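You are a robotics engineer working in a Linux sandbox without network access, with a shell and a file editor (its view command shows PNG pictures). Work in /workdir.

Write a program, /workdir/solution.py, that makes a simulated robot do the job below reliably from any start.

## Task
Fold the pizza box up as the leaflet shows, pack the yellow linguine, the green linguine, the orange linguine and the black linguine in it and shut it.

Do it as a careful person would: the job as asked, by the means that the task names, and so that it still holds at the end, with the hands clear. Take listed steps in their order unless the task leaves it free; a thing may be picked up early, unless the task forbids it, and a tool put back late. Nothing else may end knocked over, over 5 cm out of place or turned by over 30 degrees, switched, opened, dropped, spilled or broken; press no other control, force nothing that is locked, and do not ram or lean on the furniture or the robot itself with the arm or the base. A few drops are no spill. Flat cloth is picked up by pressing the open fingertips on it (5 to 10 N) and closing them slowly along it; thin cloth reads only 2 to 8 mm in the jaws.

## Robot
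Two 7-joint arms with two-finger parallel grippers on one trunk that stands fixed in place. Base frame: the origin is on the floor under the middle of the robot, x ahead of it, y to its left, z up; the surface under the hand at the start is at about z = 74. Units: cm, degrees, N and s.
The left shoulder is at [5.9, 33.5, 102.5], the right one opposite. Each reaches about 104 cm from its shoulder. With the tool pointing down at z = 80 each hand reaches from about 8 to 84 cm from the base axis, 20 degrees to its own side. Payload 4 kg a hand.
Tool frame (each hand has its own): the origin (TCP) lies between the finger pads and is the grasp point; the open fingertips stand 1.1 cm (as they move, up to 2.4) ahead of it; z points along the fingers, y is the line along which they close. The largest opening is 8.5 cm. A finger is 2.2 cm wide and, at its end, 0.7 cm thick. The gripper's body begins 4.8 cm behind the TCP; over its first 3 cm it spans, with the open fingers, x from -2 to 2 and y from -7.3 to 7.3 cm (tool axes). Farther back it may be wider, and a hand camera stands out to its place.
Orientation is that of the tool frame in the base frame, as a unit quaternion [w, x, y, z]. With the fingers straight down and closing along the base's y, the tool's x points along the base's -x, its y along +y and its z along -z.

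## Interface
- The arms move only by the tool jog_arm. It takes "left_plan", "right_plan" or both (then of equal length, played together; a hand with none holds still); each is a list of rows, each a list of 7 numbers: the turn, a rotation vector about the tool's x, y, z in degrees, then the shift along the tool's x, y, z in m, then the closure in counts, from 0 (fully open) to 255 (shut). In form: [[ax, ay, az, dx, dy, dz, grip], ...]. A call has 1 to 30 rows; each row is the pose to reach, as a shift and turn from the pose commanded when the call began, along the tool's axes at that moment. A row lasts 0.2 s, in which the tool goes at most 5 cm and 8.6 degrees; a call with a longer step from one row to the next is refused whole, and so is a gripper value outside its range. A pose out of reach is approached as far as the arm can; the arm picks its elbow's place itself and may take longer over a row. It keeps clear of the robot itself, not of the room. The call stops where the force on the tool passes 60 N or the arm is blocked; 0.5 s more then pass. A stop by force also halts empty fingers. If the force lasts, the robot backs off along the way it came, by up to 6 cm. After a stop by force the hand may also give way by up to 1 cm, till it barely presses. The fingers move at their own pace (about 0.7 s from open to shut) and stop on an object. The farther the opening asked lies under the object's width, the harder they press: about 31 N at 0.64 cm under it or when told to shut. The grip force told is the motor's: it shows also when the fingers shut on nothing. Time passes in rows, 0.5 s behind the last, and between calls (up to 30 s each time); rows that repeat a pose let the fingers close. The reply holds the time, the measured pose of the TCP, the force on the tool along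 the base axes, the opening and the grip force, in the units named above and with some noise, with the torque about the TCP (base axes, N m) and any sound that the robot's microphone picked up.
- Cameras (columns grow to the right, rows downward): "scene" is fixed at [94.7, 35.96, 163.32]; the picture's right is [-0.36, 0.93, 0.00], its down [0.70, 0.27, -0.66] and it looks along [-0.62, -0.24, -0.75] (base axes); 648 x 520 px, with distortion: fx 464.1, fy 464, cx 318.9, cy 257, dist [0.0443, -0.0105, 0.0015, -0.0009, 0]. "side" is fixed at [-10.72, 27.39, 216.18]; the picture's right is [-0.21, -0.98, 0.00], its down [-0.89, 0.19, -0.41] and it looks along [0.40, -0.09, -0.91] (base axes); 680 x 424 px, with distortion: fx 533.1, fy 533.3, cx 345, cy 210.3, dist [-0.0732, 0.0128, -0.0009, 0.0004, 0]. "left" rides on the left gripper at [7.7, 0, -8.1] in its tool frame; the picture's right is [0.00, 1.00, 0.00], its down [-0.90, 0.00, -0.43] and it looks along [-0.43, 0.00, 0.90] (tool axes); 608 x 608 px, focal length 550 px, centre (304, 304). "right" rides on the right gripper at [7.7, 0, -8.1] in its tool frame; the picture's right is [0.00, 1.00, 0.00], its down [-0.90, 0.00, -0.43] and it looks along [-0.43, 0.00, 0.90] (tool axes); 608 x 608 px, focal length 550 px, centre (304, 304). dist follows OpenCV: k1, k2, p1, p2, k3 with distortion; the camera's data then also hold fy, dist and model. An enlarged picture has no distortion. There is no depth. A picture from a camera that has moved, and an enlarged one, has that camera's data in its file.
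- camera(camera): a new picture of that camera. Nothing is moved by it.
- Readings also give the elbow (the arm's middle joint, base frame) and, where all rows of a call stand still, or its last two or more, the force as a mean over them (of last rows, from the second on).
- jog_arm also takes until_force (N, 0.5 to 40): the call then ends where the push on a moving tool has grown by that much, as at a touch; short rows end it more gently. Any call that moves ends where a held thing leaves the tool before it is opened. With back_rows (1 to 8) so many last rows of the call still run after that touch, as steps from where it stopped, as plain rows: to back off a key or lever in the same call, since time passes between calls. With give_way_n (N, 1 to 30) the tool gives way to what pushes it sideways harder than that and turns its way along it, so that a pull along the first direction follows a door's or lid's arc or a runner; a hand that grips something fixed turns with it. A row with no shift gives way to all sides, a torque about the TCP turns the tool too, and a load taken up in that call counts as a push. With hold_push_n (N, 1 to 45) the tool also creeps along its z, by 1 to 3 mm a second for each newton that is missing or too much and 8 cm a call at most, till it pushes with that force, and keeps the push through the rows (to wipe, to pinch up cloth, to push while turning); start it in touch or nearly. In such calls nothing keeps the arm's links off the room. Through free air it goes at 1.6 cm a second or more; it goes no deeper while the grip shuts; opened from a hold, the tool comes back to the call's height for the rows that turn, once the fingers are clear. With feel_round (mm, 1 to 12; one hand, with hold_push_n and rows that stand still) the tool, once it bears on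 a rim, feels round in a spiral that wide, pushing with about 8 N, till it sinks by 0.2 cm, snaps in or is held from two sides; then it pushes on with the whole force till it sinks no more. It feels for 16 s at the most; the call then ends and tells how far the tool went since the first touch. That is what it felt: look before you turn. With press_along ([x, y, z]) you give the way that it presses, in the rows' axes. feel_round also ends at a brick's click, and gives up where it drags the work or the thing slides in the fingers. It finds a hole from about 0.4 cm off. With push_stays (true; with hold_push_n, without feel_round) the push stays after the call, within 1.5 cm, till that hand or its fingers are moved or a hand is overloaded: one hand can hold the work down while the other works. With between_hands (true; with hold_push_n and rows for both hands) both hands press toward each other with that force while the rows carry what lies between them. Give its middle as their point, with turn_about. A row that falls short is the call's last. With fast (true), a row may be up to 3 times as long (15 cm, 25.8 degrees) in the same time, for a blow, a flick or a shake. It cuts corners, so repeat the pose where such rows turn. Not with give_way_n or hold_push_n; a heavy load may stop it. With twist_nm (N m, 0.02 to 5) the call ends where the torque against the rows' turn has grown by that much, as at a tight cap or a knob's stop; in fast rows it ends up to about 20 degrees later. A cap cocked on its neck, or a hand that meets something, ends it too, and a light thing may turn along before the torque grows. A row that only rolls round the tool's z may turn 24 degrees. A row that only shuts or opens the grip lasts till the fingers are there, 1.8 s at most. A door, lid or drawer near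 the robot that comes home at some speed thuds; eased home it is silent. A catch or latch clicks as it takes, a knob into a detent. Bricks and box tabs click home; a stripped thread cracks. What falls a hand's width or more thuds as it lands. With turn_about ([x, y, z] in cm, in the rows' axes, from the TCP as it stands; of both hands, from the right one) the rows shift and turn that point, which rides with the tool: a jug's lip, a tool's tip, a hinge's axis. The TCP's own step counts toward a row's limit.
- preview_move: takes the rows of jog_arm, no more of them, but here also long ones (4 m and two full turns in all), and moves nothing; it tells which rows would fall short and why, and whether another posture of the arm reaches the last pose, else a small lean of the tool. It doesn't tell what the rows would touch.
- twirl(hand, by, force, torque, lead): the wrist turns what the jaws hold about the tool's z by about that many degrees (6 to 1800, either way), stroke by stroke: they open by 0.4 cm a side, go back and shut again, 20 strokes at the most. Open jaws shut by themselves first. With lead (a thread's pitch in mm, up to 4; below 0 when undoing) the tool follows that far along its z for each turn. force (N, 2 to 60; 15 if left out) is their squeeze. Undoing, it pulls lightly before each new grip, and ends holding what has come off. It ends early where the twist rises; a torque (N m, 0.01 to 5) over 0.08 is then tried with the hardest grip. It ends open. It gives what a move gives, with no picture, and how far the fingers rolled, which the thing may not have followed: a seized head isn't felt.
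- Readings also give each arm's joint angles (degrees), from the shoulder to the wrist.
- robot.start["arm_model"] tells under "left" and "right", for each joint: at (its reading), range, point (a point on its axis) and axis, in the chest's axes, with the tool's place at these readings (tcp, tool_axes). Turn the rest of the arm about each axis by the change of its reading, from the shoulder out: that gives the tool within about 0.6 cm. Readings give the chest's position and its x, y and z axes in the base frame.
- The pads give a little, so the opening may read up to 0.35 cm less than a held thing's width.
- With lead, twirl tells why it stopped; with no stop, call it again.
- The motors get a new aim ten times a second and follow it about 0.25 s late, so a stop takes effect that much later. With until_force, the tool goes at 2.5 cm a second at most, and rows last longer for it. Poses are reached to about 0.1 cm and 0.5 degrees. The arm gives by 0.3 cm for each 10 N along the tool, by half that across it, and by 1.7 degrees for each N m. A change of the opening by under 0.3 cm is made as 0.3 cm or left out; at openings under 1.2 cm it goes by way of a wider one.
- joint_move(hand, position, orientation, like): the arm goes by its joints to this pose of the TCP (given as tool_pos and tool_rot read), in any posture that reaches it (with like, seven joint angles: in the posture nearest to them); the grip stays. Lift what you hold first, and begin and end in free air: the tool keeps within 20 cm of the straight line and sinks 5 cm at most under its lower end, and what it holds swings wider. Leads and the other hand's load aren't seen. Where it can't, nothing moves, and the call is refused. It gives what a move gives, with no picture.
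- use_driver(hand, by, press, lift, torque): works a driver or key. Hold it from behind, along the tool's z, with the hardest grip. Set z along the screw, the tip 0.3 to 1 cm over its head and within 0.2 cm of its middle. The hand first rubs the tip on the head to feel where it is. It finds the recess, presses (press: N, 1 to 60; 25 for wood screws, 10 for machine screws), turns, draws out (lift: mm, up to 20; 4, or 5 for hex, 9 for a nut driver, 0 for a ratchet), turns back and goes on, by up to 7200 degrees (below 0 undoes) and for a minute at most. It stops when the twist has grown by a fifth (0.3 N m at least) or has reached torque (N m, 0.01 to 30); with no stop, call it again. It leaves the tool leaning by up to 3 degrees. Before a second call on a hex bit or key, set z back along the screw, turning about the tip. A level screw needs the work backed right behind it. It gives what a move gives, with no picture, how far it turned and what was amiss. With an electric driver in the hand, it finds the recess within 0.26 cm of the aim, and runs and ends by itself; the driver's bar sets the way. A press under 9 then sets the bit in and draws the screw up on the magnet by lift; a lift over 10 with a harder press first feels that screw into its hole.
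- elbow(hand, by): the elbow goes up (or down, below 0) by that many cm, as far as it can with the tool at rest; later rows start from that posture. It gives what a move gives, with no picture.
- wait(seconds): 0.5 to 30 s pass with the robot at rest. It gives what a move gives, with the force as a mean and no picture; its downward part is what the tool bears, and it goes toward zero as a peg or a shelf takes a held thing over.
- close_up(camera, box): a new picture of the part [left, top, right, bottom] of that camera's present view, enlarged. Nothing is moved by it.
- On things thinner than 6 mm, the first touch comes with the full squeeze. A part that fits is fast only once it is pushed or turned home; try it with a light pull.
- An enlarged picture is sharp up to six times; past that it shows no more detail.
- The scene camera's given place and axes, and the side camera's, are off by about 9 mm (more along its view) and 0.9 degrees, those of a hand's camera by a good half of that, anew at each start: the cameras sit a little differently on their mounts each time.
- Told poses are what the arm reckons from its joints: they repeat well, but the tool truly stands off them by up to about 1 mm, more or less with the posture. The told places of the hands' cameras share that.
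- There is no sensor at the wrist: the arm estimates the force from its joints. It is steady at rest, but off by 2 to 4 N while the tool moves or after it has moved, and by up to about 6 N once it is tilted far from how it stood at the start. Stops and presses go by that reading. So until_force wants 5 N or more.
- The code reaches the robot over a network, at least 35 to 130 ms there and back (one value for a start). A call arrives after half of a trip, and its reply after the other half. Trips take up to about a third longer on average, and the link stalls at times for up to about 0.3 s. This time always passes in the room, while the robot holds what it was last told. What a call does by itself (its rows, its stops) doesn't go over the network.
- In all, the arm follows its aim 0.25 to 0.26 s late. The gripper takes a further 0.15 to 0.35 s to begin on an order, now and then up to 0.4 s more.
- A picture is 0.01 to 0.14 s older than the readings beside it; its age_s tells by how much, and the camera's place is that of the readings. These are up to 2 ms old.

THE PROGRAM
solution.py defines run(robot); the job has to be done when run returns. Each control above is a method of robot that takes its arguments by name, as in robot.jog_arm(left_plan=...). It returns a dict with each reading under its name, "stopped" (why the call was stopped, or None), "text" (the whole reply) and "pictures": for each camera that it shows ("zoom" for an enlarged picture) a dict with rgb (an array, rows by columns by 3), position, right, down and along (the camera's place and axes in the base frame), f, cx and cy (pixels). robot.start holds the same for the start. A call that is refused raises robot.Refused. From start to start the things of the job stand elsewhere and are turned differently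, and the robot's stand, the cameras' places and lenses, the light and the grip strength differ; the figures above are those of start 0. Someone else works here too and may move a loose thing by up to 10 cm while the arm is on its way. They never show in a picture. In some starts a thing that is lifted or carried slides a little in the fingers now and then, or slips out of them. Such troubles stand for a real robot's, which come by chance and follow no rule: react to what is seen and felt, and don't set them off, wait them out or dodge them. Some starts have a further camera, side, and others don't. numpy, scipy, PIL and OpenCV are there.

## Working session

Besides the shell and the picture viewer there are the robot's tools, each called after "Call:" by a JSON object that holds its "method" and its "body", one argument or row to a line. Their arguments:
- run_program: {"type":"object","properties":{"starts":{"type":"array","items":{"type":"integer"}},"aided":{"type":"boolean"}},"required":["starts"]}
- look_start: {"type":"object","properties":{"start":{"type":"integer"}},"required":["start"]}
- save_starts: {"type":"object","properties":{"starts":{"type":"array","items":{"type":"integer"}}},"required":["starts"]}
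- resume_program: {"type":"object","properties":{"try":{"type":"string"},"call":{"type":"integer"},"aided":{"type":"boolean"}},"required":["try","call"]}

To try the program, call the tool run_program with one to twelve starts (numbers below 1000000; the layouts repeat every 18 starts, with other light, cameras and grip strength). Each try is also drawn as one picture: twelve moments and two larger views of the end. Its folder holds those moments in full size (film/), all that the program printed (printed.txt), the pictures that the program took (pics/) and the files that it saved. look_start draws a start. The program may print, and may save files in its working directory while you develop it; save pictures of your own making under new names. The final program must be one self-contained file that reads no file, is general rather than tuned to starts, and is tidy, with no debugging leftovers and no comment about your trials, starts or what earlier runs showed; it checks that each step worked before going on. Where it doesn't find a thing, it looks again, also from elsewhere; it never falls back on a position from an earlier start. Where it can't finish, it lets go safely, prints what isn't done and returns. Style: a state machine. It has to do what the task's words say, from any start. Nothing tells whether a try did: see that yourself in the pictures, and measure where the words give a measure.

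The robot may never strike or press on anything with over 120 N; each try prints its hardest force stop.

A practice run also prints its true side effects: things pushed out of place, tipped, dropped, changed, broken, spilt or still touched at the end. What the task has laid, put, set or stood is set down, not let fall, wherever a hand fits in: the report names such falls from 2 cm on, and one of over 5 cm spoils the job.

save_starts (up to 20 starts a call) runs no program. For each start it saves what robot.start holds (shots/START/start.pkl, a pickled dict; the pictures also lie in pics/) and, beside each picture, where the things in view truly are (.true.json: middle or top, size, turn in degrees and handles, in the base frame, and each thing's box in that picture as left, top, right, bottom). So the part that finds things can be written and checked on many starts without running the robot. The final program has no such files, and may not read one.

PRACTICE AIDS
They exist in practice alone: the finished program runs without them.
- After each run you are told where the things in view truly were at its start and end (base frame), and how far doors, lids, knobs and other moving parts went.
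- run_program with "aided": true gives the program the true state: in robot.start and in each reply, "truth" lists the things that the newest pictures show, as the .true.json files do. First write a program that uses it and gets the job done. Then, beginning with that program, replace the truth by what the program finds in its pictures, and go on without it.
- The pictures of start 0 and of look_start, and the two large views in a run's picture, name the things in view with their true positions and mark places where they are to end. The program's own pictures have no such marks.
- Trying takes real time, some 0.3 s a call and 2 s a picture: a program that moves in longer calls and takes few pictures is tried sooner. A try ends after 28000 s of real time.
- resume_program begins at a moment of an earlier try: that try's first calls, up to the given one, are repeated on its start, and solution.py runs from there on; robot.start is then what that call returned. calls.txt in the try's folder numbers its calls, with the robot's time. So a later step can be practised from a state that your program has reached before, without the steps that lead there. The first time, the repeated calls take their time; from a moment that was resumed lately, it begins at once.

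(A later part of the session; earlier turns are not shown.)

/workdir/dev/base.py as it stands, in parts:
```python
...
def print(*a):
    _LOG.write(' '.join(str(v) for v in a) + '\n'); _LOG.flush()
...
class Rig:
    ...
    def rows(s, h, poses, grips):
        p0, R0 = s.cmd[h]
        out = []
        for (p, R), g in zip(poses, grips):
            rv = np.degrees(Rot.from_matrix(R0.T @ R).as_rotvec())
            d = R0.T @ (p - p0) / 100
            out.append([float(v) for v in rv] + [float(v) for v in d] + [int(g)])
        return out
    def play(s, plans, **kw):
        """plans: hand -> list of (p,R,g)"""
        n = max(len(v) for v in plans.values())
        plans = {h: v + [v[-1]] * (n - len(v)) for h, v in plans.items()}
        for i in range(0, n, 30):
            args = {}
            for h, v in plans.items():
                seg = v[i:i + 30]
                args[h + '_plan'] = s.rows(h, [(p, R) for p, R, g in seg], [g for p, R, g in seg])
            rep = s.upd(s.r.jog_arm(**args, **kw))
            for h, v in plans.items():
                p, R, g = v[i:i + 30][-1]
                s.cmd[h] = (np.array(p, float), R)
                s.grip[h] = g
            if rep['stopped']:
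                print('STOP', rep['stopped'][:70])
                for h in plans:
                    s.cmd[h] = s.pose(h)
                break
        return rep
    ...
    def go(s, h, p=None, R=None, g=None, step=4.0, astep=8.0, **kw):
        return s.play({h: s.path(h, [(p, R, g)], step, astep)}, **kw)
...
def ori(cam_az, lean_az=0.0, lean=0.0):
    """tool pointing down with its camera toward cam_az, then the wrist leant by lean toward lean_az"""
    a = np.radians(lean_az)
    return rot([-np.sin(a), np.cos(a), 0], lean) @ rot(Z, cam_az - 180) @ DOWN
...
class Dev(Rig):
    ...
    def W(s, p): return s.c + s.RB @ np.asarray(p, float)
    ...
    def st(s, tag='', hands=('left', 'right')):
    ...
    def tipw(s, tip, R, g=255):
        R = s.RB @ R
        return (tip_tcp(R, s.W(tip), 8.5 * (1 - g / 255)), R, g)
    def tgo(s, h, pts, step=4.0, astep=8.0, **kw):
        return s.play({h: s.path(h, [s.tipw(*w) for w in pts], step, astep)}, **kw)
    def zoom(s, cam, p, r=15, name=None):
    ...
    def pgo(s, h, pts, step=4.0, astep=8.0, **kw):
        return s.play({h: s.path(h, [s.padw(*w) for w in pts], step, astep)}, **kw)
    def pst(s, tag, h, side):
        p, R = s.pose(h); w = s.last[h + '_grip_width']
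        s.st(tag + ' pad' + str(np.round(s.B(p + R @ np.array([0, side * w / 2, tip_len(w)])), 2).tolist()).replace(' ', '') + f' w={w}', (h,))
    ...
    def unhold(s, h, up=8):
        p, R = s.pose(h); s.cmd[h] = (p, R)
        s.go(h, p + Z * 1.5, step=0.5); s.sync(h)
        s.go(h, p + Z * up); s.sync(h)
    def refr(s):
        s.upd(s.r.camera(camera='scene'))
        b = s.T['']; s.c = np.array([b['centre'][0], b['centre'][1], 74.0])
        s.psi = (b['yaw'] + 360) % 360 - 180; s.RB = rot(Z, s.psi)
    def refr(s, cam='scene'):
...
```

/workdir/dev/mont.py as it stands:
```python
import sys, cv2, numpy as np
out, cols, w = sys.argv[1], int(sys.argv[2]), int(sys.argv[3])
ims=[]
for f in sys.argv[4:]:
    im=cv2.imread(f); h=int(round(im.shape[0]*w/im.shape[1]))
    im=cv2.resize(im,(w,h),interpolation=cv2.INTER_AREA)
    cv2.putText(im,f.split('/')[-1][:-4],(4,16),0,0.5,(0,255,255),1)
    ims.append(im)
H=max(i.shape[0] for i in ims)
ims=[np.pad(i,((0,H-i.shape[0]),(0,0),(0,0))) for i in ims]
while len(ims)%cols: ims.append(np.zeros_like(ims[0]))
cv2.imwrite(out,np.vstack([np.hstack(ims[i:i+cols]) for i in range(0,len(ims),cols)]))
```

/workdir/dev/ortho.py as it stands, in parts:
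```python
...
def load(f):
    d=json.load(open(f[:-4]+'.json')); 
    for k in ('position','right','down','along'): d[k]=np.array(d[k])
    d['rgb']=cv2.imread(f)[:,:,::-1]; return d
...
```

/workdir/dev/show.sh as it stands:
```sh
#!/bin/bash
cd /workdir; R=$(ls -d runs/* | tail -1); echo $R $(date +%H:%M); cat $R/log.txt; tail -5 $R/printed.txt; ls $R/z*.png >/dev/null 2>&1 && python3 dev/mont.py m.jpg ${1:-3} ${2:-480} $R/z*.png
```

Call:
{"method": "resume_program", "body": {
  "try": "023_start15",
  "call": 103,
  "aided": true
}}

```text
start 15: the program ran to its end; ended at 262 s after 45 calls; force stops 0; side effects: pizza box is still touched; picture: runs/026_start15/film.png
truly, at the start (base frame, cm): pizza box middle [44.5, -15.8, 74.1], turned -179.0 degrees; linguine middle [49.5, 26.0, 76.5], turned -114.0 degrees; pizza box inside top [44.6, -15.9, 74.3], turned -179.0 degrees; linguine middle [46.0, 18.2, 76.5], turned -44.0 degrees; linguine middle [57.9, 22.2, 76.5], turned 26.0 degrees; linguine middle [54.3, 14.4, 76.5], turned 96.0 degrees; pizza box left side middle [54.9, -15.5, 74.1], turned to 0.0 degrees (shut 90.0, open 0.0); pizza box left back ear middle [55.1, -26.3, 74.1], turned to 0.0 degrees (shut 90.0, open 0.0); pasta nest board middle [51.9, 20.2, 74.5], turned 66.0 degrees; pizza box back wall middle [44.8, -26.6, 74.1], turned to -0.0 degrees (shut 90.0, open 0.0); pizza box left front ear middle [54.6, -4.5, 74.1], turned to -0.0 degrees (shut 90.0, open 0.0); pizza box front wall middle [44.3, -4.9, 74.1], turned to -0.0 degrees (shut 90.0, open 0.0); pizza box leaflet middle [75.2, -27.2, 87.3], turned -73.0 degrees; pizza box wall top middle [44.2, -2.5, 74.1], turned to -0.0 degrees (shut 90.0,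 open 0.0); pizza box right side middle [34.2, -16.0, 74.1], turned to 0.0 degrees (shut 90.0, open 0.0); pizza box inner wall middle [44.2, 0.0, 74.1], turned to 0.0 degrees (shut 90.0, open 0.0)
truly, at the end (base frame, cm): pizza box middle [45.1, -15.9, 74.1], turned -178.0 degrees; linguine middle [49.5, 26.0, 76.5], turned -114.0 degrees; pizza box inside top [45.1, -16.1, 74.3], turned -178.0 degrees; linguine middle [46.0, 18.2, 76.5], turned -44.0 degrees; linguine middle [57.9, 22.2, 76.5], turned 26.0 degrees; linguine middle [54.3, 14.4, 76.5], turned 96.0 degrees; pizza box inner wall middle [44.7, -6.7, 78.7], turned to 83.9 degrees (shut 90.0, open 0.0); pizza box back wall middle [45.5, -26.7, 74.2], turned to 0.4 degrees (shut 90.0, open 0.0); pizza box wall top middle [44.7, -4.7, 78.0], turned to 30.3 degrees (shut 90.0, open 0.0); pizza box right back ear middle [39.4, -24.6, 76.6], turned to 86.3 degrees (shut 90.0, open 0.0); pizza box left back ear middle [51.4, -24.3, 76.5], turned to 82.1 degrees (shut 90.0, open 0.0); pizza box front wall middle [44.7, -6.0, 75.9], turned to 53.5 degrees (shut 90.0, open 0.0); pizza box right front ear middle [39.0, -7.5, 76.6], turned to 82.8 degrees (shut 90.0, open 0.0); pizza box left front ear middle [50.5, -7.0, 76.6], turned to 82.3 degrees (shut 90.0, open 0.0); pizza box left side middle [53.5, -15.6, 76.3], turned to 83.2 degrees (shut 90.0, open 0.0); pizza box right side middle [36.7, -16.3, 76.3], turned to 83.1 degrees (shut 90.0, open 0.0)
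truly, parts that move: pizza box left side turns from 90 (shut) to 0 (open) degrees: 0 at the start, 0 to 87.6 on the way, 83.2 at the end; pizza box left back ear turns from 90 (shut) to 0 (open) degrees: 0 at the start, 0 to 82.1 on the way, 82.1 at the end; pizza box back wall turns from 90 (shut) to 0 (open) degrees: -0 at the start, -0 to 0.4 on the way, 0.4 at the end; pizza box left front ear turns from 90 (shut) to 0 (open) degrees: -0 at the start, -0 to 90 on the way, 82.3 at the end; pizza box front wall turns from 90 (shut) to 0 (open) degrees: -0 at the start, -0 to 90.7 on the way, 53.5 at the end; pizza box wall top turns from 90 (shut) to 0 (open) degrees: -0 at the start, -0 to 59.1 on the way, 30.3 at the end; pizza box right side turns from 90 (shut) to 0 (open) degrees: 0 at the start, 0 to 87.6 on the way, 83.1 at the end; pizza box inner wall turns from 90 (shut) to 0 (open) degrees: 0 at the start, 0 to 125.2 on the way, 83.9 at the end
```

```bash
cd /workdir && dev/show.sh 2 600 | tail -42 | cut -c1-300; tail -1 $(ls -d runs/* | tail -1)/calls.txt
```

```text
right_tool_rot: [-0.003, -0.017, 0.952, 0.306]
right_contact_force: [-2.7, -2.4, 39.0]
right_mean force: [-2.65, -2.38, 39.09]
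right_still pressing with: 40
right_torque: [-0.08, 0.31, 0.06]
right_grip_width: 0.0
right_finger_force: 35.1
right_joint angles: [-48.0, 71.2, -64.7, 113.8, 47.0, 33.7, 147.3]
right_elbow: [31.81, -63.1, 116.59]
left joints allow a turn about the tool's z of: [80.0, -350.0]
chest position: [-0.06, 0.02, 102.5]
chest axes: [[1.0, 0.0, 0.0008], [0.0, 1.0, -0.0001], [-0.0008, 0.0001, 1.0]]
[8.4 1.8] pad[0.06,8.76,2.26] w=0.91 t=249 FW=91 IW=122 LBE=82 LFE=90 LS=87 RBE=86 RFE=90 RS=87 WT=57 box=[0.0,0.1,0.1],2,0 |l [0.06,8.31,2.26] F[2,-3,8]
[8.4 1.4] pad[0.07,8.77,2.25] w=0.91 t=251 FW=91 IW=121 LBE=82 LFE=90 LS=88 RBE=86 RFE=90 RS=88 WT=58 box=[0.0,0.1,0.1],2,0 |l [0.07,8.31,2.25] F[-1,0,16]
[8.4 1. ] pad[0.07,8.77,2.24] w=0.91 t=253 FW=91 IW=121 LBE=82 LFE=90 LS=88 RBE=86 RFE=90 RS=88 WT=59 box=[0.0,0.1,0.1],2,0 |l [0.07,8.31,2.24] F[-1,4,24]
[8.4 0.6] pad[0.09,8.77,2.23] w=0.91 t=255 FW=91 IW=120 LBE=82 LFE=90 LS=88 RBE=86 RFE=90 RS=88 WT=59 box=[0.0,0.1,0.1],2,0 |l [0.08,8.31,2.23] F[-2,4,28]
time: 254.9
left_tool_pos: [44.78, -7.65, 78.68]
left_tool_rot: [0.004, -0.018, 1.0, 0.0]
left_contact_force: [-2.4, 4.2, 27.5]
left_mean force: [-1.91, 4.42, 28.64]
left_torque: [0.26, -0.09, 0.16]
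left_grip_width: 0.91
left_finger_force: 43.5
left_joint angles: [28.0, 55.3, -35.4, 79.5, 35.4, 56.2, 106.4]
left_elbow: [36.7, 17.5, 126.71]
right_tool_pos: [45.28, -21.3, 76.33]
right_tool_rot: [-0.002, -0.017, 0.952, 0.306]
right_contact_force: [-1.9, -2.1, 38.4]
right_mean force: [-2.01, -2.24, 38.42]
right_still pressing with: 40
right_torque: [-0.08, 0.32, 0.06]
right_grip_width: 0.0
right_finger_force: 35.2
right_joint angles: [-48.0, 71.2, -64.7, 113.8, 47.0, 33.6, 147.3]
right_elbow: [31.89, -63.11, 116.59]
left joints allow a turn about the tool's z of: [80.0, -350.0]
chest position: [-0.09, 0.04, 102.5]
chest axes: [[1.0, 0.0, 0.0011], [0.0, 1.0, -0.0003], [-0.0011, 0.0003, 1.0]]
[8.4 1.6] pad[0.09,8.76,2.23] w=0.91 t=256 FW=91 IW=120 LBE=82 LFE=90 LS=88 RBE=86 RFE=90 RS=88 WT=59 box=[0.0,0.1,0.1],2,0 |l [0.08,8.31,2.23] F[2,0,15]
[9.3 1.6] pad[-0.06,9.33,1.62] w=2.0 t=258 FW=90 IW=120 LBE=82 LFE=90 LS=87 RBE=86 RFE=90 RS=87 WT=48 box=[0.0,0.0,0.1],2,0 |l [-0.06,8.33,1.61] F[1,-1,4]
[9.3 7. ] pad[-0.02,9.29,7.0] w=1.95 t=261 FW=54 IW=84 LBE=82 LFE=82 LS=83 RBE=86 RFE=83 RS=83 WT=30 box=[0.0,0.0,0.1],2,0 |l [-0.02,8.31,6.99] F[1,2,0]
148 261.6 s close_up
```

```bash
cd /workdir && cat > dev/e2.py <<'EOF'
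def run(robot):
    g = Dev(robot); g.refr(); h = 'left'
    def O(y, z, lean, w): return ((0, y, z), ori(360, 90, lean), -1, int(255 * (1 - w / 8.5)))
    def I(y, z, lean):
        w = (8.85 - y) / np.cos(np.radians(lean))
        return O(8.85, z - w * np.sin(np.radians(lean)), lean, w)
    def step(*w, **kw):
        r = g.pgo(h, list(w), step=0.5, astep=4, **kw); g.refr(); g.pst(str(np.round(w[-1][0][1:], 1)), h, -1)
        if 'click' in r['text']: print([l for l in r['text'].split('\n') if 'click' in l])
    g.go(h, g.W((0, 16, 14)), g.RB @ ori(270, 90, 10), 60)
    g.pgo(h, [O(17, 10, 10, 6.5), O(15, 7, 10, 6.5), O(15, 7, 10, 6.5)], step=2)
    g.pgo(h, [O(15.2, 7, 10, 6.5), O(15.2, 0.15, 10, 6.5)], step=2)
    step(O(14.3, 0.15, 10, 6.5), O(12.9, 0.15, 10, 6.5), O(12.8, 1.0, 10, 6.5), O(12.5, 2.0, 10, 6.5), O(11.9, 3.0, 12, 6.5), O(11.4, 3.0, 18, 6.5), O(10, 3.5, 25, 6.5), O(8.85, 3.7, 30, 6.5))
    step(*[O(8.85, 3.9, 30, 3.9)] * 4)
    for y, z, l in [(5.4, 4.3, 25), (5.6, 3.6, 20), (6.0, 2.9, 15), (6.5, 2.4, 10), (7.1, 2.0, 5), (7.7, 1.8, 0), (8.3, 1.8, 0)]:
        step(*[I(y, z, l)] * 3)
    step(*[O(8.45, 2.1, 0, 0)] * 8)
    g.unhold('right', 10)
    R = ori(180, 180, 40)
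    g.tgo('right', [((-6, 0, 12), R, 255), ((-5.5, 8.3, 9), R, 255), ((-5.5, 8.3, 5.8), R, 255)], step=3)
    g.zoom('scene', g.W((0, 8, 4)), 13)
    for z in (4.8, 4.4, 4.0, 3.6, 3.2, 2.8):
        r = g.tgo('right', [((-5.5, 8.3, z), R, 255)] * 3, step=0.2); g.refr(); g.st(f'z{z}')
        if 'click' in r['text']: print([l for l in r['text'].split('\n') if 'click' in l]); break
    g.tgo('right', [((-5.5, 8.3, 6), R, 255), ((-8, 0, 12), R, 255)], step=2)
    step(*[O(9.3, 2.1, 0, 2)] * 6)
    step(O(9.3, 7, 0, 2))
    g.zoom('scene', g.W((0, 8, 4)), 13)
EOF
cat dev/base.py dev/e2.py > solution.py
```

```text
(no output)
```

Call:
{"method": "resume_program", "body": {
  "try": "023_start15",
  "call": 103,
  "aided": true
}}

```text
start 15: the program ran to its end; ended at 275 s after 48 calls; force stops 0; side effects: pizza box front is still touched; pizza box inner is still touched; picture: runs/027_start15/film.png
truly, at the start (base frame, cm): pizza box middle [44.5, -15.8, 74.1], turned -179.0 degrees; linguine middle [49.5, 26.0, 76.5], turned -114.0 degrees; pizza box inside top [44.6, -15.9, 74.3], turned -179.0 degrees; linguine middle [46.0, 18.2, 76.5], turned -44.0 degrees; linguine middle [57.9, 22.2, 76.5], turned 26.0 degrees; linguine middle [54.3, 14.4, 76.5], turned 96.0 degrees; pizza box left side middle [54.9, -15.5, 74.1], turned to 0.0 degrees (shut 90.0, open 0.0); pizza box left back ear middle [55.1, -26.3, 74.1], turned to 0.0 degrees (shut 90.0, open 0.0); pasta nest board middle [51.9, 20.2, 74.5], turned 66.0 degrees; pizza box back wall middle [44.8, -26.6, 74.1], turned to -0.0 degrees (shut 90.0, open 0.0); pizza box left front ear middle [54.6, -4.5, 74.1], turned to -0.0 degrees (shut 90.0, open 0.0); pizza box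 front wall middle [44.3, -4.9, 74.1], turned to -0.0 degrees (shut 90.0, open 0.0); pizza box leaflet middle [75.2, -27.2, 87.3], turned -73.0 degrees; pizza box wall top middle [44.2, -2.5, 74.1], turned to -0.0 degrees (shut 90.0, open 0.0); pizza box right side middle [34.2, -16.0, 74.1], turned to 0.0 degrees (shut 90.0, open 0.0); pizza box inner wall middle [44.2, 0.0, 74.1], turned to 0.0 degrees (shut 90.0, open 0.0)
truly, at the end (base frame, cm): pizza box middle [44.8, -15.0, 77.7], turned -178.0 degrees; linguine middle [49.5, 26.0, 76.5], turned -114.0 degrees; pizza box inside top [44.8, -15.2, 77.8], turned -178.0 degrees; linguine middle [46.0, 18.2, 76.5], turned -44.0 degrees; linguine middle [57.9, 22.2, 76.5], turned 26.0 degrees; linguine middle [54.3, 14.4, 76.5], turned 96.0 degrees; pizza box wall top middle [44.5, -7.2, 83.5], turned to 40.1 degrees (shut 90.0, open 0.0); pizza box inner wall middle [44.5, -8.1, 81.7], turned to 113.9 degrees (shut 90.0, open 0.0); pizza box front wall middle [44.5, -6.7, 81.1], turned to 88.8 degrees (shut 90.0, open 0.0); pizza box left front ear middle [50.0, -6.8, 81.2], turned to 89.5 degrees (shut 90.0, open 0.0); pizza box right front ear middle [39.0, -7.3, 81.2], turned to 89.5 degrees (shut 90.0, open 0.0); pizza box left side middle [53.1, -15.0, 79.9], turned to 87.2 degrees (shut 90.0, open 0.0); pizza box right side middle [36.6, -15.6, 79.9], turned to 87.2 degrees (shut 90.0, open 0.0); pizza box right back ear middle [39.3, -23.9, 78.7], turned to 86.2 degrees (shut 90.0, open 0.0); pizza box left back ear middle [51.0, -23.6, 78.7], turned to 82.0 degrees (shut 90.0, open 0.0); pizza box back wall middle [45.2, -25.7, 76.2], turned to 1.3 degrees (shut 90.0, open 0.0)
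truly, parts that move: pizza box left side turns from 90 (shut) to 0 (open) degrees: 0 at the start, 0 to 87.6 on the way, 87.2 at the end; pizza box left back ear turns from 90 (shut) to 0 (open) degrees: 0 at the start, 0 to 82.1 on the way, 82 at the end; pizza box back wall turns from 90 (shut) to 0 (open) degrees: -0 at the start, -0.5 to 1.3 on the way, 1.3 at the end; pizza box left front ear turns from 90 (shut) to 0 (open) degrees: -0 at the start, -0 to 94.5 on the way, 89.5 at the end; pizza box front wall turns from 90 (shut) to 0 (open) degrees: -0 at the start, -0 to 91.3 on the way, 88.8 at the end; pizza box wall top turns from 90 (shut) to 0 (open) degrees: -0 at the start, -0.1 to 58.6 on the way, 40.1 at the end; pizza box right side turns from 90 (shut) to 0 (open) degrees: 0 at the start, 0 to 87.6 on the way, 87.2 at the end; pizza box inner wall turns from 90 (shut) to 0 (open) degrees: 0 at the start, 0 to 126.3 on the way, 113.9 at the end
```

```bash
cd /workdir && dev/show.sh 2 600 | sed 's/LBE=82 //;s/RBE=86 //' | cut -c1-300; tail -1 $(ls -d runs/* | tail -1)/calls.txt
```

```text
runs/027_start15 17:23
[8.8 3.7] pad[-0.08,9.07,3.64] w=6.59 t=234 FW=84 IW=90 LFE=89 LS=76 RFE=88 RS=76 WT=1 box=[-0.0,-0.0,0.1],2,0 |l [-0.08,6.21,5.28] F[1,7,2]
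[8.8 3.9] pad[-0.03,8.92,3.88] w=3.92 t=236 FW=87 IW=87 LFE=89 LS=76 RFE=89 RS=76 box=[-0.0,-0.0,0.1],2,0 |l [-0.02,7.21,4.85] F[-1,3,0]
[8.8 2.7] pad[0.1,8.67,3.31] w=3.92 t=238 FW=90 IW=93 LFE=93 LS=77 RFE=93 RS=77 box=[-0.0,-0.0,0.1],2,0 |l [0.1,6.9,4.15] F[-1,5,10]
[8.8 2.4] pad[0.1,8.66,3.43] w=3.44 t=239 FW=91 IW=96 LFE=94 LS=78 RFE=94 RS=78 WT=3 box=[0.0,-0.0,0.1],2,0 |l [0.1,7.06,4.05] F[-2,8,15]
STOP stopped in row 4 (left hand): the held thing left the tool; the comman
[8.8 2.1] pad[0.18,8.74,3.04] w=2.96 t=241 FW=90 IW=111 LFE=90 LS=81 RFE=90 RS=81 WT=6 box=[0.0,-0.0,0.1],2,0 |l [0.18,7.32,3.45] F[0,4,2]
[8.8 2. ] pad[0.18,8.76,3.03] w=2.69 t=243 FW=90 IW=116 LFE=90 LS=82 RFE=90 RS=82 WT=9 box=[0.0,-0.0,0.1],2,0 |l [0.18,7.44,3.27] F[-2,5,19]
[8.8 1.8] pad[0.18,8.77,2.98] w=2.24 t=245 FW=90 IW=121 LFE=90 LS=84 RFE=90 RS=84 WT=16 box=[0.0,-0.0,0.1],2,0 |l [0.18,7.65,3.08] F[-2,6,22]
[8.8 1.8] pad[0.19,8.83,2.96] w=1.95 t=247 FW=90 IW=123 LFE=90 LS=85 RFE=90 RS=85 WT=22 box=[0.0,-0.0,0.1],2,0 |l [0.19,7.85,2.97] F[-1,2,19]
[8.8 1.8] pad[0.21,8.78,2.95] w=1.57 t=248 FW=90 IW=126 LFE=90 LS=86 RFE=90 RS=86 WT=28 box=[0.0,-0.0,0.1],2,0 |l [0.21,8.0,2.95] F[0,0,19]
[8.4 2.1] pad[0.21,8.8,2.85] w=1.36 t=250 FW=91 IW=125 LFE=90 LS=87 RFE=90 RS=87 WT=37 box=[0.0,-0.0,0.1],2,0 |l [0.21,8.12,2.85] F[1,2,12]
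z4.8 t=258 FW=91 IW=122 LFE=90 LS=88 RFE=90 RS=88 WT=58 box=[0.0,0.1,0.2],2,0 |l [0.2,8.32,2.6] F[1,3,11] |r [-4.38,-0.95,10.89] F[-1,1,1]
z4.4 t=260 FW=91 IW=121 LFE=90 LS=88 RFE=90 RS=88 WT=58 box=[0.0,-0.0,0.2],2,0 |l [0.18,8.32,2.59] F[1,3,12] |r [-4.41,-1.01,10.48] F[1,1,0]
z4.0 t=261 FW=91 IW=121 LFE=90 LS=88 RFE=90 RS=88 WT=58 box=[0.0,0.0,0.2],2,0 |l [0.16,8.35,2.6] F[1,3,12] |r [-4.46,-1.03,10.38] F[0,1,0]
z3.6 t=263 FW=91 IW=121 LFE=90 LS=88 RFE=90 RS=88 WT=58 box=[0.0,0.1,0.2],2,0 |l [0.19,8.34,2.6] F[2,2,11] |r [-4.47,-0.99,9.99] F[-1,2,-1]
z3.2 t=265 FW=91 IW=121 LFE=90 LS=88 RFE=90 RS=88 WT=58 box=[0.0,-0.0,0.2],2,0 |l [0.2,8.32,2.61] F[1,2,12] |r [-4.61,-1.11,9.63] F[0,2,0]
z2.8 t=266 FW=91 IW=121 LFE=90 LS=88 RFE=90 RS=88 WT=58 box=[-0.0,0.0,0.2],2,0 |l [0.2,8.34,2.61] F[1,1,9] |r [-4.6,-1.07,9.52] F[1,2,0]
[9.3 2.1] pad[0.07,8.85,1.99] w=2.0 t=272 FW=89 IW=116 LFE=90 LS=87 RFE=90 RS=87 WT=41 box=[0.0,-0.0,0.1],2,0 |l [0.06,7.85,1.99] F[2,1,3]
[9.3 7. ] pad[0.02,8.43,6.82] w=2.0 t=274 BW=1 FW=89 IW=114 LFE=90 LS=87 RFE=90 RS=87 WT=40 box=[-0.0,-0.0,3.7],2,8 |l [0.01,7.43,6.82] F[1,1,0]
151 274.5 s close_up
```

View /workdir/m.jpg

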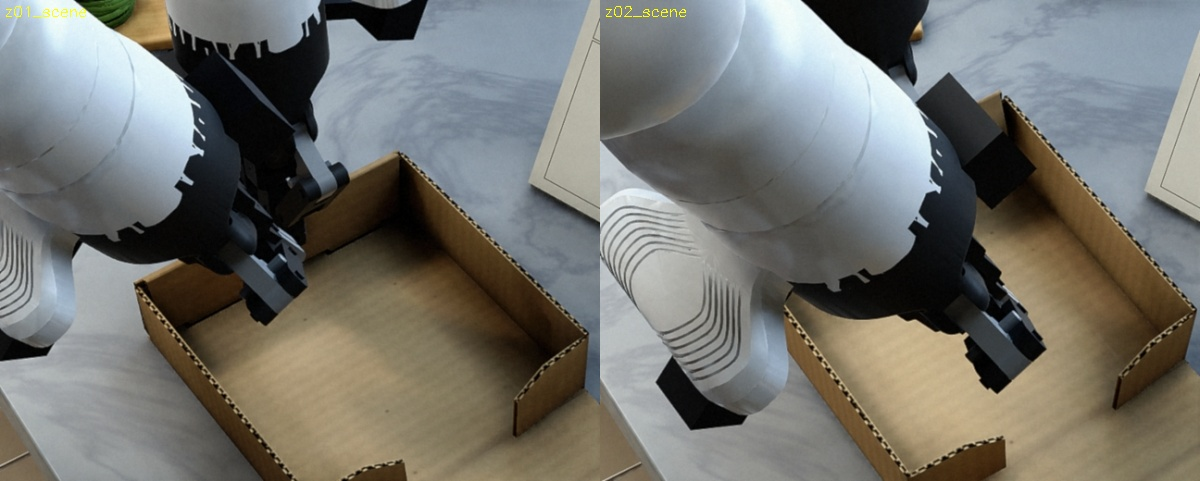

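```bash
cd /workdir && sed -n '122,134p' runs/027_start15/calls.txt; cat > dev/e2.py <<'EOF'
def run(robot):
    g = Dev(robot); g.refr(); g.st('s')
    def prev(tag, h, tip, R, G=255):
        p, Rw, _ = g.tipw(tip, R, G)
        r = robot.preview_move(**{h + '_plan': g.rows(h, [(p, Rw)], [G])})
        print(tag, '::', r['text'][:400].replace('\n', ' | '))
        return r
    r = prev('a', 'right', (-5.5, 8.3, 5), ori(180, 180, 40)); print({k: v for k, v in r.items() if k != 'truth'})
    prev('b', 'right', (-7, 8.3, 5), ori(180, 180, 45))
    prev('c', 'right', (-5.5, 8.3, 5), ori(180, 225, 45))
    prev('d', 'right', (-5.5, 8.3, 5), ori(180, 270, 45))
    prev('e', 'right', (-5.5, 8.3, 5), ori(180, 240, 55))
    prev('f', 'right', (-5.5, 8.3, 5), ori(180, 200, 55))
    prev('g', 'right', (-5.5, 8.3, 5), ori(90, 230, 50))
    prev('h', 'right', (0, 7, 2), ori(180, 270, 45))
    prev('i', 'right', (0, 2, 0.3), ori(180, 270, 35))
EOF
cat dev/base.py dev/e2.py > solution.py
```

```text
122 246.6 s jog_arm
123 246.7 s camera
124 247.9 s jog_arm
125 248.0 s camera
126 250.2 s jog_arm
127 250.3 s camera
128 251.5 s jog_arm
129 252.7 s jog_arm
130 256.0 s jog_arm
131 256.1 s camera
132 256.2 s close_up
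133 258.3 s jog_arm
134 258.4 s camera
```

Call:
{"method": "resume_program", "body": {
  "try": "027_start15",
  "call": 129,
  "aided": true
}}

```text
start 15: the program ran to its end; ended at 254 s after 10 calls; force stops 0; side effects: pizza box front is still touched; pizza box inner is still touched; picture: runs/028_start15/film.png
truly, at the start (base frame, cm): pizza box middle [44.5, -15.8, 74.1], turned -179.0 degrees; linguine middle [49.5, 26.0, 76.5], turned -114.0 degrees; pizza box inside top [44.6, -15.9, 74.3], turned -179.0 degrees; linguine middle [46.0, 18.2, 76.5], turned -44.0 degrees; linguine middle [57.9, 22.2, 76.5], turned 26.0 degrees; linguine middle [54.3, 14.4, 76.5], turned 96.0 degrees; pizza box left side middle [54.9, -15.5, 74.1], turned to 0.0 degrees (shut 90.0, open 0.0); pizza box left back ear middle [55.1, -26.3, 74.1], turned to 0.0 degrees (shut 90.0, open 0.0); pasta nest board middle [51.9, 20.2, 74.5], turned 66.0 degrees; pizza box back wall middle [44.8, -26.6, 74.1], turned to -0.0 degrees (shut 90.0, open 0.0); pizza box left front ear middle [54.6, -4.5, 74.1], turned to -0.0 degrees (shut 90.0, open 0.0); pizza box front wall middle [44.3, -4.9, 74.1], turned to -0.0 degrees (shut 90.0, open 0.0); pizza box leaflet middle [75.2, -27.2, 87.3], turned -73.0 degrees; pizza box wall top middle [44.2, -2.5, 74.1], turned to -0.0 degrees (shut 90.0, open 0.0); pizza box right side middle [34.2, -16.0, 74.1], turned to 0.0 degrees (shut 90.0, open 0.0); pizza box inner wall middle [44.2, 0.0, 74.1], turned to 0.0 degrees (shut 90.0, open 0.0)
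truly, at the end (base frame, cm): pizza box middle [45.1, -16.0, 74.2], turned -178.0 degrees; linguine middle [49.5, 26.0, 76.5], turned -114.0 degrees; pizza box inside top [45.1, -16.1, 74.3], turned -178.0 degrees; linguine middle [46.0, 18.2, 76.5], turned -44.0 degrees; linguine middle [57.9, 22.2, 76.5], turned 26.0 degrees; linguine middle [54.3, 14.4, 76.5], turned 96.0 degrees; pizza box wall top middle [44.8, -7.7, 78.6], turned to 56.7 degrees (shut 90.0, open 0.0); pizza box inner wall middle [44.8, -7.9, 76.7], turned to 122.4 degrees (shut 90.0, open 0.0); pizza box front wall middle [44.7, -7.3, 76.3], turned to 90.7 degrees (shut 90.0, open 0.0); pizza box left front ear middle [50.3, -7.4, 76.4], turned to 90.0 degrees (shut 90.0, open 0.0); pizza box right front ear middle [39.2, -7.9, 76.4], turned to 90.0 degrees (shut 90.0, open 0.0); pizza box right back ear middle [39.6, -24.7, 76.5], turned to 86.3 degrees (shut 90.0, open 0.0); pizza box left back ear middle [51.2, -24.4, 76.5], turned to 82.1 degrees (shut 90.0, open 0.0); pizza box left side middle [53.3, -15.6, 76.3], turned to 87.3 degrees (shut 90.0, open 0.0); pizza box right side middle [36.8, -16.3, 76.3], turned to 87.3 degrees (shut 90.0, open 0.0); pizza box back wall middle [45.5, -26.8, 74.2], turned to -0.1 degrees (shut 90.0, open 0.0)
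truly, parts that move: pizza box left side turns from 90 (shut) to 0 (open) degrees: 0 at the start, 0 to 87.3 on the way, 87.3 at the end; pizza box left back ear turns from 90 (shut) to 0 (open) degrees: 0 at the start, 0 to 82.1 on the way, 82.1 at the end; pizza box back wall turns from 90 (shut) to 0 (open) degrees: -0 at the start, -0.1 to 0.4 on the way, -0.1 at the end; pizza box left front ear turns from 90 (shut) to 0 (open) degrees: -0 at the start, -0 to 94.5 on the way, 90 at the end; pizza box front wall turns from 90 (shut) to 0 (open) degrees: -0 at the start, -0 to 91.3 on the way, 90.7 at the end; pizza box wall top turns from 90 (shut) to 0 (open) degrees: -0 at the start, -0.1 to 56.7 on the way, 56.7 at the end; pizza box right side turns from 90 (shut) to 0 (open) degrees: 0 at the start, 0 to 87.3 on the way, 87.3 at the end; pizza box inner wall turns from 90 (shut) to 0 (open) degrees: 0 at the start, 0 to 126.3 on the way, 122.4 at the end
```

```bash
cd /workdir && dev/show.sh 2 600 | sed 's/LBE=82 //;s/RBE=86 //' | cut -c1-900
```

```text
runs/028_start15 17:25
s t=253 FW=91 IW=124 LFE=90 LS=87 RFE=90 RS=87 WT=55 box=[0.0,-0.0,0.2],2,0 |l [0.2,8.34,2.65] F[1,4,11] |r [-0.19,-3.92,10.18] F[0,1,0]
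a :: every row is in reach
{'stopped': None, 'text': 'every row is in reach', 'every row is in reach': '', 'pictures': {}}
b :: right hand would fall short: row 1 (row 1: the arm would meet the other arm; short by 0.4 cm and 1.0 degrees; another posture of the arm reaches the last pose)
c :: right hand would fall short: row 1 (row 1: joint 4 at its end (1 is at the shoulder); short by 4.1 cm and 9.0 degrees; no clear posture reaches the last pose from here; it does with the tool turned by [-11.0, 10.0, 0.0] degrees about the base axes)
d :: every row is in reach
e :: right hand would fall short: row 1 (row 1: joint 4, 7 at its end (1 is at the shoulder); short by 2.3 cm and 5.0 degrees; no clear posture reaches the last pose from here; it does with the tool turned by [-12.0, 9.0, 3.0] degrees about the base axes)
f :: right hand would fall short: row 1 (row 1: joint 4 at its end (1 is at the shoulder); short by 7.8 cm and 27.0 degrees; no clear posture reaches the last pose from here; it does with the tool turned by [-9.0, 2.0, -12.0] degrees about the base axes)
g :: right hand would fall short: row 1 (row 1: joint 4 at its end (1 is at the shoulder); short by 3.8 cm and 22.0 degrees; no clear posture reaches the last pose from here; it does with the tool turned by [-3.0, 12.0, 9.0] degrees about the base axes)
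h :: every row is in reach
i :: every row is in reach
```

```bash
cd /workdir && ls runs | tail -3
python3 - <<'EOF'
import pickle, numpy as np
s=pickle.load(open('/workdir/shots/15/start.pkl','rb'))
import pprint
pprint.pprint(s['arm_model'],width=200)
print({k:v for k,v in s.items() if k not in('pictures','arm_model','truth','text')})
EOF
```

```text
026_start15
027_start15
028_start15
{'left': {'at': [-30.01, 26.56, -59.34, 88.23, 23.27, 78.42, 148.71],
          'axis': [[0.0, 0.0, -1.0], [-0.5002, 0.8659, 0.0], [0.3872, 0.2236, 0.8945], [0.4112, 0.8264, -0.3846], [0.8368, -0.5096, -0.2004], [0.5206, 0.8538, 0.0026], [0.0017, 0.0021, -1.0]],
          'point': [[6.0, 33.0, -12.84], [5.73, 33.47, 0.0], [13.56, 38.72, 18.82], [21.44, 42.9, 37.88], [38.62, 31.75, 33.95], [47.48, 26.34, 31.83], [47.49, 26.36, 15.08]],
          'range': [[-175.0, 175.0], [-126.0, 126.0], [-175.0, 175.0], [2.0, 145.0], [-175.0, 175.0], [-117.0, 117.0], [-175.0, 175.0]],
          'slides': [False, False, False, False, False, False, False],
          'tcp': [47.52, 26.39, 0.88],
          'tool_axes': [[-1.0, 0.0014, -0.0017], [0.0013, 1.0, 0.0021], [0.0017, 0.0021, -1.0]]},
 'right': {'at': [-4.27, 30.04, -39.15, 77.91, 18.82, 78.56, 145.19],
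           'axis': [[0.0, 0.0, 1.0], [0.0745, 0.9972, 0.0], [-0.4992, 0.0373, -0.8657], [-0.4873, 0.814, 0.3161], [-0.8051, -0.559, 0.1983], [-0.5703, 0.8214, -0.0001], [-0.0002, 0.0, 1.0]],
           'point': [[6.0, -33.0, -12.84], [5.96, -33.54, 0.0], [16.42, -34.96, 18.21], [26.61, -35.22, 36.63], [43.08, -23.05, 32.69], [51.6, -17.12, 30.59], [51.59, -17.1, 13.85]],
           'range': [[-175.0, 175.0], [-126.0, 126.0], [-175.0, 175.0], [2.0, 145.0], [-175.0, 175.0], [-117.0, 117.0], [-175.0, 175.0]],
           'slides': [False, False, False, False, False, False, False],
           'tcp': [51.59, -17.1, -0.36],
           'tool_axes': [[-1.0, 0.0006, -0.0002], [0.0006, 1.0, 0.0], [0.0002, 0.0, -1.0]]}}
{'stopped': None, 'time': 0.0, 'left_tool_pos': [47.51, 26.39, 103.36], 'left_tool_rot': [0.001, 0.001, 1.0, 0.001], 'left_contact_force': [0.0, 0.0, 0.0], 'left_torque': [0.0, 0.0, 0.0], 'left_grip_width': 8.51, 'left_finger_force': 0.1, 'left_joint angles': [-30.0, 26.6, -59.3, 88.2, 23.3, 78.4, 148.7], 'left_elbow': [21.41, 42.89, 140.41], 'right_tool_pos': [51.59, -17.1, 102.13], 'right_tool_rot': [0.0, 0.0, 1.0, 0.0], 'right_contact_force': [0.0, 0.0, 0.0], 'right_torque': [0.0, 0.0, 0.0], 'right_grip_width': 8.51, 'right_finger_force': 0.1, 'right_joint angles': [-4.3, 30.0, -39.2, 77.9, 18.8, 78.6, 145.2], 'right_elbow': [26.6, -35.19, 139.09], 'chest position': [-0.01, 0.02, 102.49], 'chest axes': [[1.0, 0.0, 0.0], [0.0, 1.0, 0.0], [0.0, 0.0, 1.0]]}
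```

```bash
cd /workdir && python3 - <<'EOF'
s=open('dev/base.py').read()
s=s.replace("""            if rep['stopped']:
                print('STOP', rep['stopped'][:70])""","""            for ln in rep['text'].split('\\n'):
                if not ln.startswith(('time', 'left_', 'right_', 'chest', 'left joints', 'right joints', 'stopped in', 'truth')) and ln.strip(): print('  TXT', ln[:200])
            if rep['stopped']:
                print('STOP', rep['stopped'][:70])""")
open('dev/base.py','w').write(s)
EOF
cat > dev/e2.py <<'EOF'
def run(robot):
    g = Dev(robot); g.refr(); h = 'left'
    def P(y, z, lean=0, G=255): return ((0, y, z), ori(180, 90, lean), -1, G)
    def step(*w, **kw):
        r = g.pgo(h, list(w), step=0.4, astep=4, **kw); g.refr(); g.pst(str(np.round(w[-1][0][1:], 1)), h, 1)
    g.pgo(h, [P(10, 8, 20), P(13, 8, 30), P(13, 4.2, 30)], step=2)
    step(P(11.5, 4.2, 30)); step(P(10, 4.7, 30)); step(P(9, 5.0, 30))
    g.zoom('scene', g.W((0, 8, 4)), 10)
    step(P(8.5, 5.0, 25)); step(P(8.2, 4.8, 20)); step(P(8.0, 4.4, 15)); step(P(8.0, 4.0, 10)); step(P(8.0, 3.6, 5)); step(P(8.0, 3.2, 5))
    g.zoom('scene', g.W((0, 8, 4)), 10)
    step(P(8.2, 7, 5))
EOF
cat dev/base.py dev/e2.py > solution.py
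```

```text
(no output)
```

Call:
{"method": "resume_program", "body": {
  "try": "026_start15",
  "call": 148,
  "aided": true
}}

```text
start 15: the program ran to its end; ended at 279 s after 26 calls; force stops 0; side effects: pizza box is still touched; picture: runs/029_start15/film.png
truly, at the start (base frame, cm): pizza box middle [44.5, -15.8, 74.1], turned -179.0 degrees; linguine middle [49.5, 26.0, 76.5], turned -114.0 degrees; pizza box inside top [44.6, -15.9, 74.3], turned -179.0 degrees; linguine middle [46.0, 18.2, 76.5], turned -44.0 degrees; linguine middle [57.9, 22.2, 76.5], turned 26.0 degrees; linguine middle [54.3, 14.4, 76.5], turned 96.0 degrees; pizza box left side middle [54.9, -15.5, 74.1], turned to 0.0 degrees (shut 90.0, open 0.0); pizza box left back ear middle [55.1, -26.3, 74.1], turned to 0.0 degrees (shut 90.0, open 0.0); pasta nest board middle [51.9, 20.2, 74.5], turned 66.0 degrees; pizza box back wall middle [44.8, -26.6, 74.1], turned to -0.0 degrees (shut 90.0, open 0.0); pizza box left front ear middle [54.6, -4.5, 74.1], turned to -0.0 degrees (shut 90.0, open 0.0); pizza box front wall middle [44.3, -4.9, 74.1], turned to -0.0 degrees (shut 90.0, open 0.0); pizza box leaflet middle [75.2, -27.2, 87.3], turned -73.0 degrees; pizza box wall top middle [44.2, -2.5, 74.1], turned to -0.0 degrees (shut 90.0, open 0.0); pizza box right side middle [34.2, -16.0, 74.1], turned to 0.0 degrees (shut 90.0, open 0.0); pizza box inner wall middle [44.2, 0.0, 74.1], turned to 0.0 degrees (shut 90.0, open 0.0)
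truly, at the end (base frame, cm): pizza box middle [45.1, -15.9, 74.1], turned -178.0 degrees; linguine middle [49.5, 26.0, 76.5], turned -114.0 degrees; pizza box inside top [45.1, -16.1, 74.3], turned -178.0 degrees; linguine middle [46.0, 18.2, 76.5], turned -44.0 degrees; linguine middle [57.9, 22.2, 76.5], turned 26.0 degrees; linguine middle [54.3, 14.4, 76.5], turned 96.0 degrees; pizza box inner wall middle [44.8, -6.6, 79.0], turned to 73.4 degrees (shut 90.0, open 0.0); pizza box back wall middle [45.5, -26.8, 74.2], turned to 0.4 degrees (shut 90.0, open 0.0); pizza box wall top middle [44.7, -4.7, 77.9], turned to 32.8 degrees (shut 90.0, open 0.0); pizza box right back ear middle [39.3, -24.6, 76.7], turned to 86.3 degrees (shut 90.0, open 0.0); pizza box left back ear middle [51.6, -24.4, 76.7], turned to 82.1 degrees (shut 90.0, open 0.0); pizza box front wall middle [44.7, -6.0, 75.9], turned to 52.9 degrees (shut 90.0, open 0.0); pizza box right front ear middle [38.9, -7.5, 76.8], turned to 82.9 degrees (shut 90.0, open 0.0); pizza box left front ear middle [50.7, -7.0, 76.8], turned to 81.9 degrees (shut 90.0, open 0.0); pizza box left side middle [53.7, -15.6, 76.3], turned to 79.0 degrees (shut 90.0, open 0.0); pizza box right side middle [36.6, -16.3, 76.3], turned to 79.2 degrees (shut 90.0, open 0.0)
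truly, parts that move: pizza box left side turns from 90 (shut) to 0 (open) degrees: 0 at the start, 0 to 87.6 on the way, 79 at the end; pizza box left back ear turns from 90 (shut) to 0 (open) degrees: 0 at the start, 0 to 82.1 on the way, 82.1 at the end; pizza box back wall turns from 90 (shut) to 0 (open) degrees: -0 at the start, -0 to 0.4 on the way, 0.4 at the end; pizza box left front ear turns from 90 (shut) to 0 (open) degrees: -0 at the start, -0 to 98.7 on the way, 81.9 at the end; pizza box front wall turns from 90 (shut) to 0 (open) degrees: -0 at the start, -0 to 91.7 on the way, 52.9 at the end; pizza box wall top turns from 90 (shut) to 0 (open) degrees: -0 at the start, -0 to 59.1 on the way, 32.8 at the end; pizza box right side turns from 90 (shut) to 0 (open) degrees: 0 at the start, 0 to 87.6 on the way, 79.2 at the end; pizza box inner wall turns from 90 (shut) to 0 (open) degrees: 0 at the start, 0 to 125.2 on the way, 73.4 at the end
```

```bash
cd /workdir && dev/show.sh 2 600 | sed 's/LBE=82 //;s/RBE=86 //' | cut -c1-300
```

```text
runs/029_start15 17:33
[11.5  4.2] pad[-0.04,11.61,4.16] w=0.0 t=265 FW=54 IW=84 LFE=83 LS=83 RFE=83 RS=83 WT=30 box=[0.0,0.0,0.1],2,0 |l [-0.04,11.61,4.16] F[1,4,2]
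[10.   4.7] pad[0.01,10.1,4.73] w=0.0 t=267 FW=75 IW=78 LFE=92 LS=82 RFE=92 RS=82 WT=30 box=[0.0,0.0,0.1],2,0 |l [0.01,10.1,4.73] F[3,5,3]
[9. 5.] pad[0.01,9.01,5.07] w=0.0 t=268 FW=84 IW=77 LFE=88 LS=80 RFE=88 RS=80 WT=30 box=[0.0,0.0,0.1],2,0 |l [0.01,9.01,5.07] F[1,6,1]
[8.5 5. ] pad[-0.04,8.67,5.02] w=0.0 t=269 FW=89 IW=77 LFE=92 LS=80 RFE=92 RS=80 WT=30 box=[0.0,0.0,0.1],2,0 |l [-0.04,8.67,5.02] F[-1,5,2]
[8.2 4.8] pad[0.01,8.49,5.02] w=0.0 t=270 FW=91 IW=75 LFE=95 LS=81 RFE=95 RS=81 WT=31 box=[0.0,0.0,0.1],2,0 |l [0.01,8.49,5.02] F[0,9,6]
[8.  4.4] pad[0.01,8.43,4.98] w=0.0 t=272 FW=91 IW=65 LFE=96 LS=81 RFE=96 RS=81 WT=36 box=[0.0,0.0,0.1],2,0 |l [0.01,8.43,4.98] F[-2,13,12]
[8. 4.] pad[0.04,8.36,4.95] w=0.0 t=273 FW=92 IW=55 LFE=97 LS=81 RFE=97 RS=81 WT=42 box=[0.0,0.0,0.1],2,0 |l [0.04,8.36,4.95] F[-2,14,19]
[8.  3.6] pad[0.05,8.35,4.92] w=0.0 t=274 FW=92 IW=48 LFE=98 LS=81 RFE=98 RS=81 WT=45 box=[0.0,0.0,0.1],2,0 |l [0.05,8.35,4.92] F[-4,14,25]
[8.  3.2] pad[0.06,8.32,4.89] w=0.0 t=275 FW=92 IW=41 LFE=99 LS=82 RFE=99 RS=82 WT=48 box=[-0.0,0.1,0.1],2,0 |l [0.06,8.32,4.89] F[-6,18,31]
[8.2 7. ] pad[-0.01,8.26,6.93] w=0.0 t=278 FW=53 IW=73 LFE=82 LS=79 RFE=83 RS=79 WT=33 box=[-0.0,0.1,0.1],2,0 |l [-0.01,8.26,6.93] F[1,1,1]
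```

View /workdir/m.jpg

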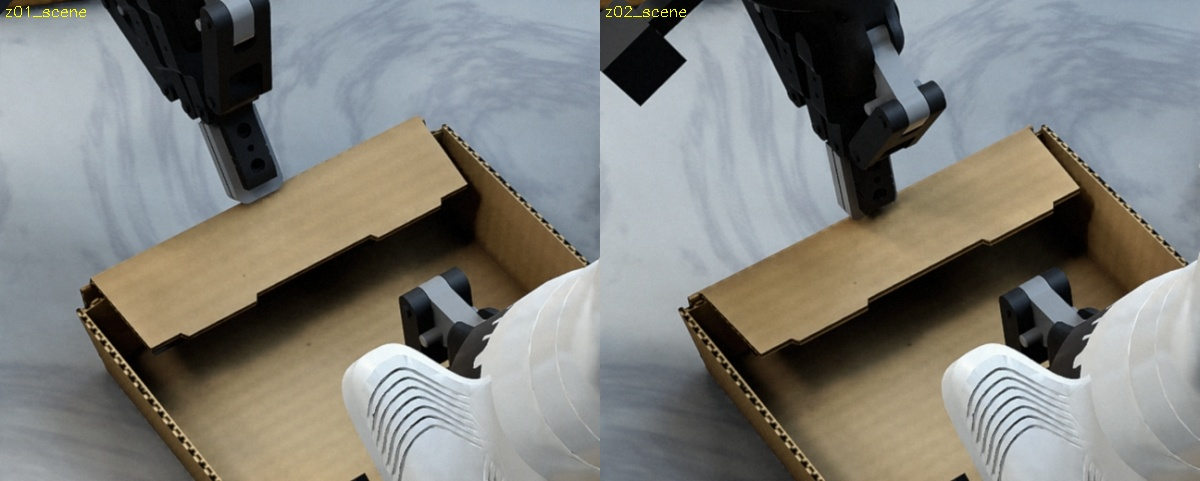

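```bash
cd /workdir && cat > dev/e2.py <<'EOF'
def run(robot):
    g = Dev(robot); g.refr(); g.st('s')
    R = ori(180, 180, 30)
    g.tgo('right', [((-6, 4, 11), ori(180, 230, 25), 255), ((-6, 8.3, 9), R, 255), ((-6, 8.3, 5.8), R, 255)], step=3); g.st('over')
    g.zoom('scene', g.W((0, 8, 6)), 15)
    for z in (4.8, 4.4, 4.0, 3.6, 3.2, 2.8):
        r = g.tgo('right', [((-6, 8.3, z), R, 255)] * 4, step=0.2); g.refr(); g.st(f'z{z}')
        if 'click' in r['text']: break
    g.tgo('right', [((-6, 8.3, 6), R, 255), ((-6, 4, 11), ori(180, 230, 25), 255)], step=2)
    p, Rl = g.cmd['left']
    g.play({'left': [(p, Rl, 120)] * 5}); g.refr(); g.st('open')
    g.go('left', p + Z * 8); g.refr(); g.st('up')
    g.zoom('scene', g.W((0, 8, 4)), 13)
EOF
cat dev/base.py dev/e2.py > solution.py
```

```text
(no output)
```

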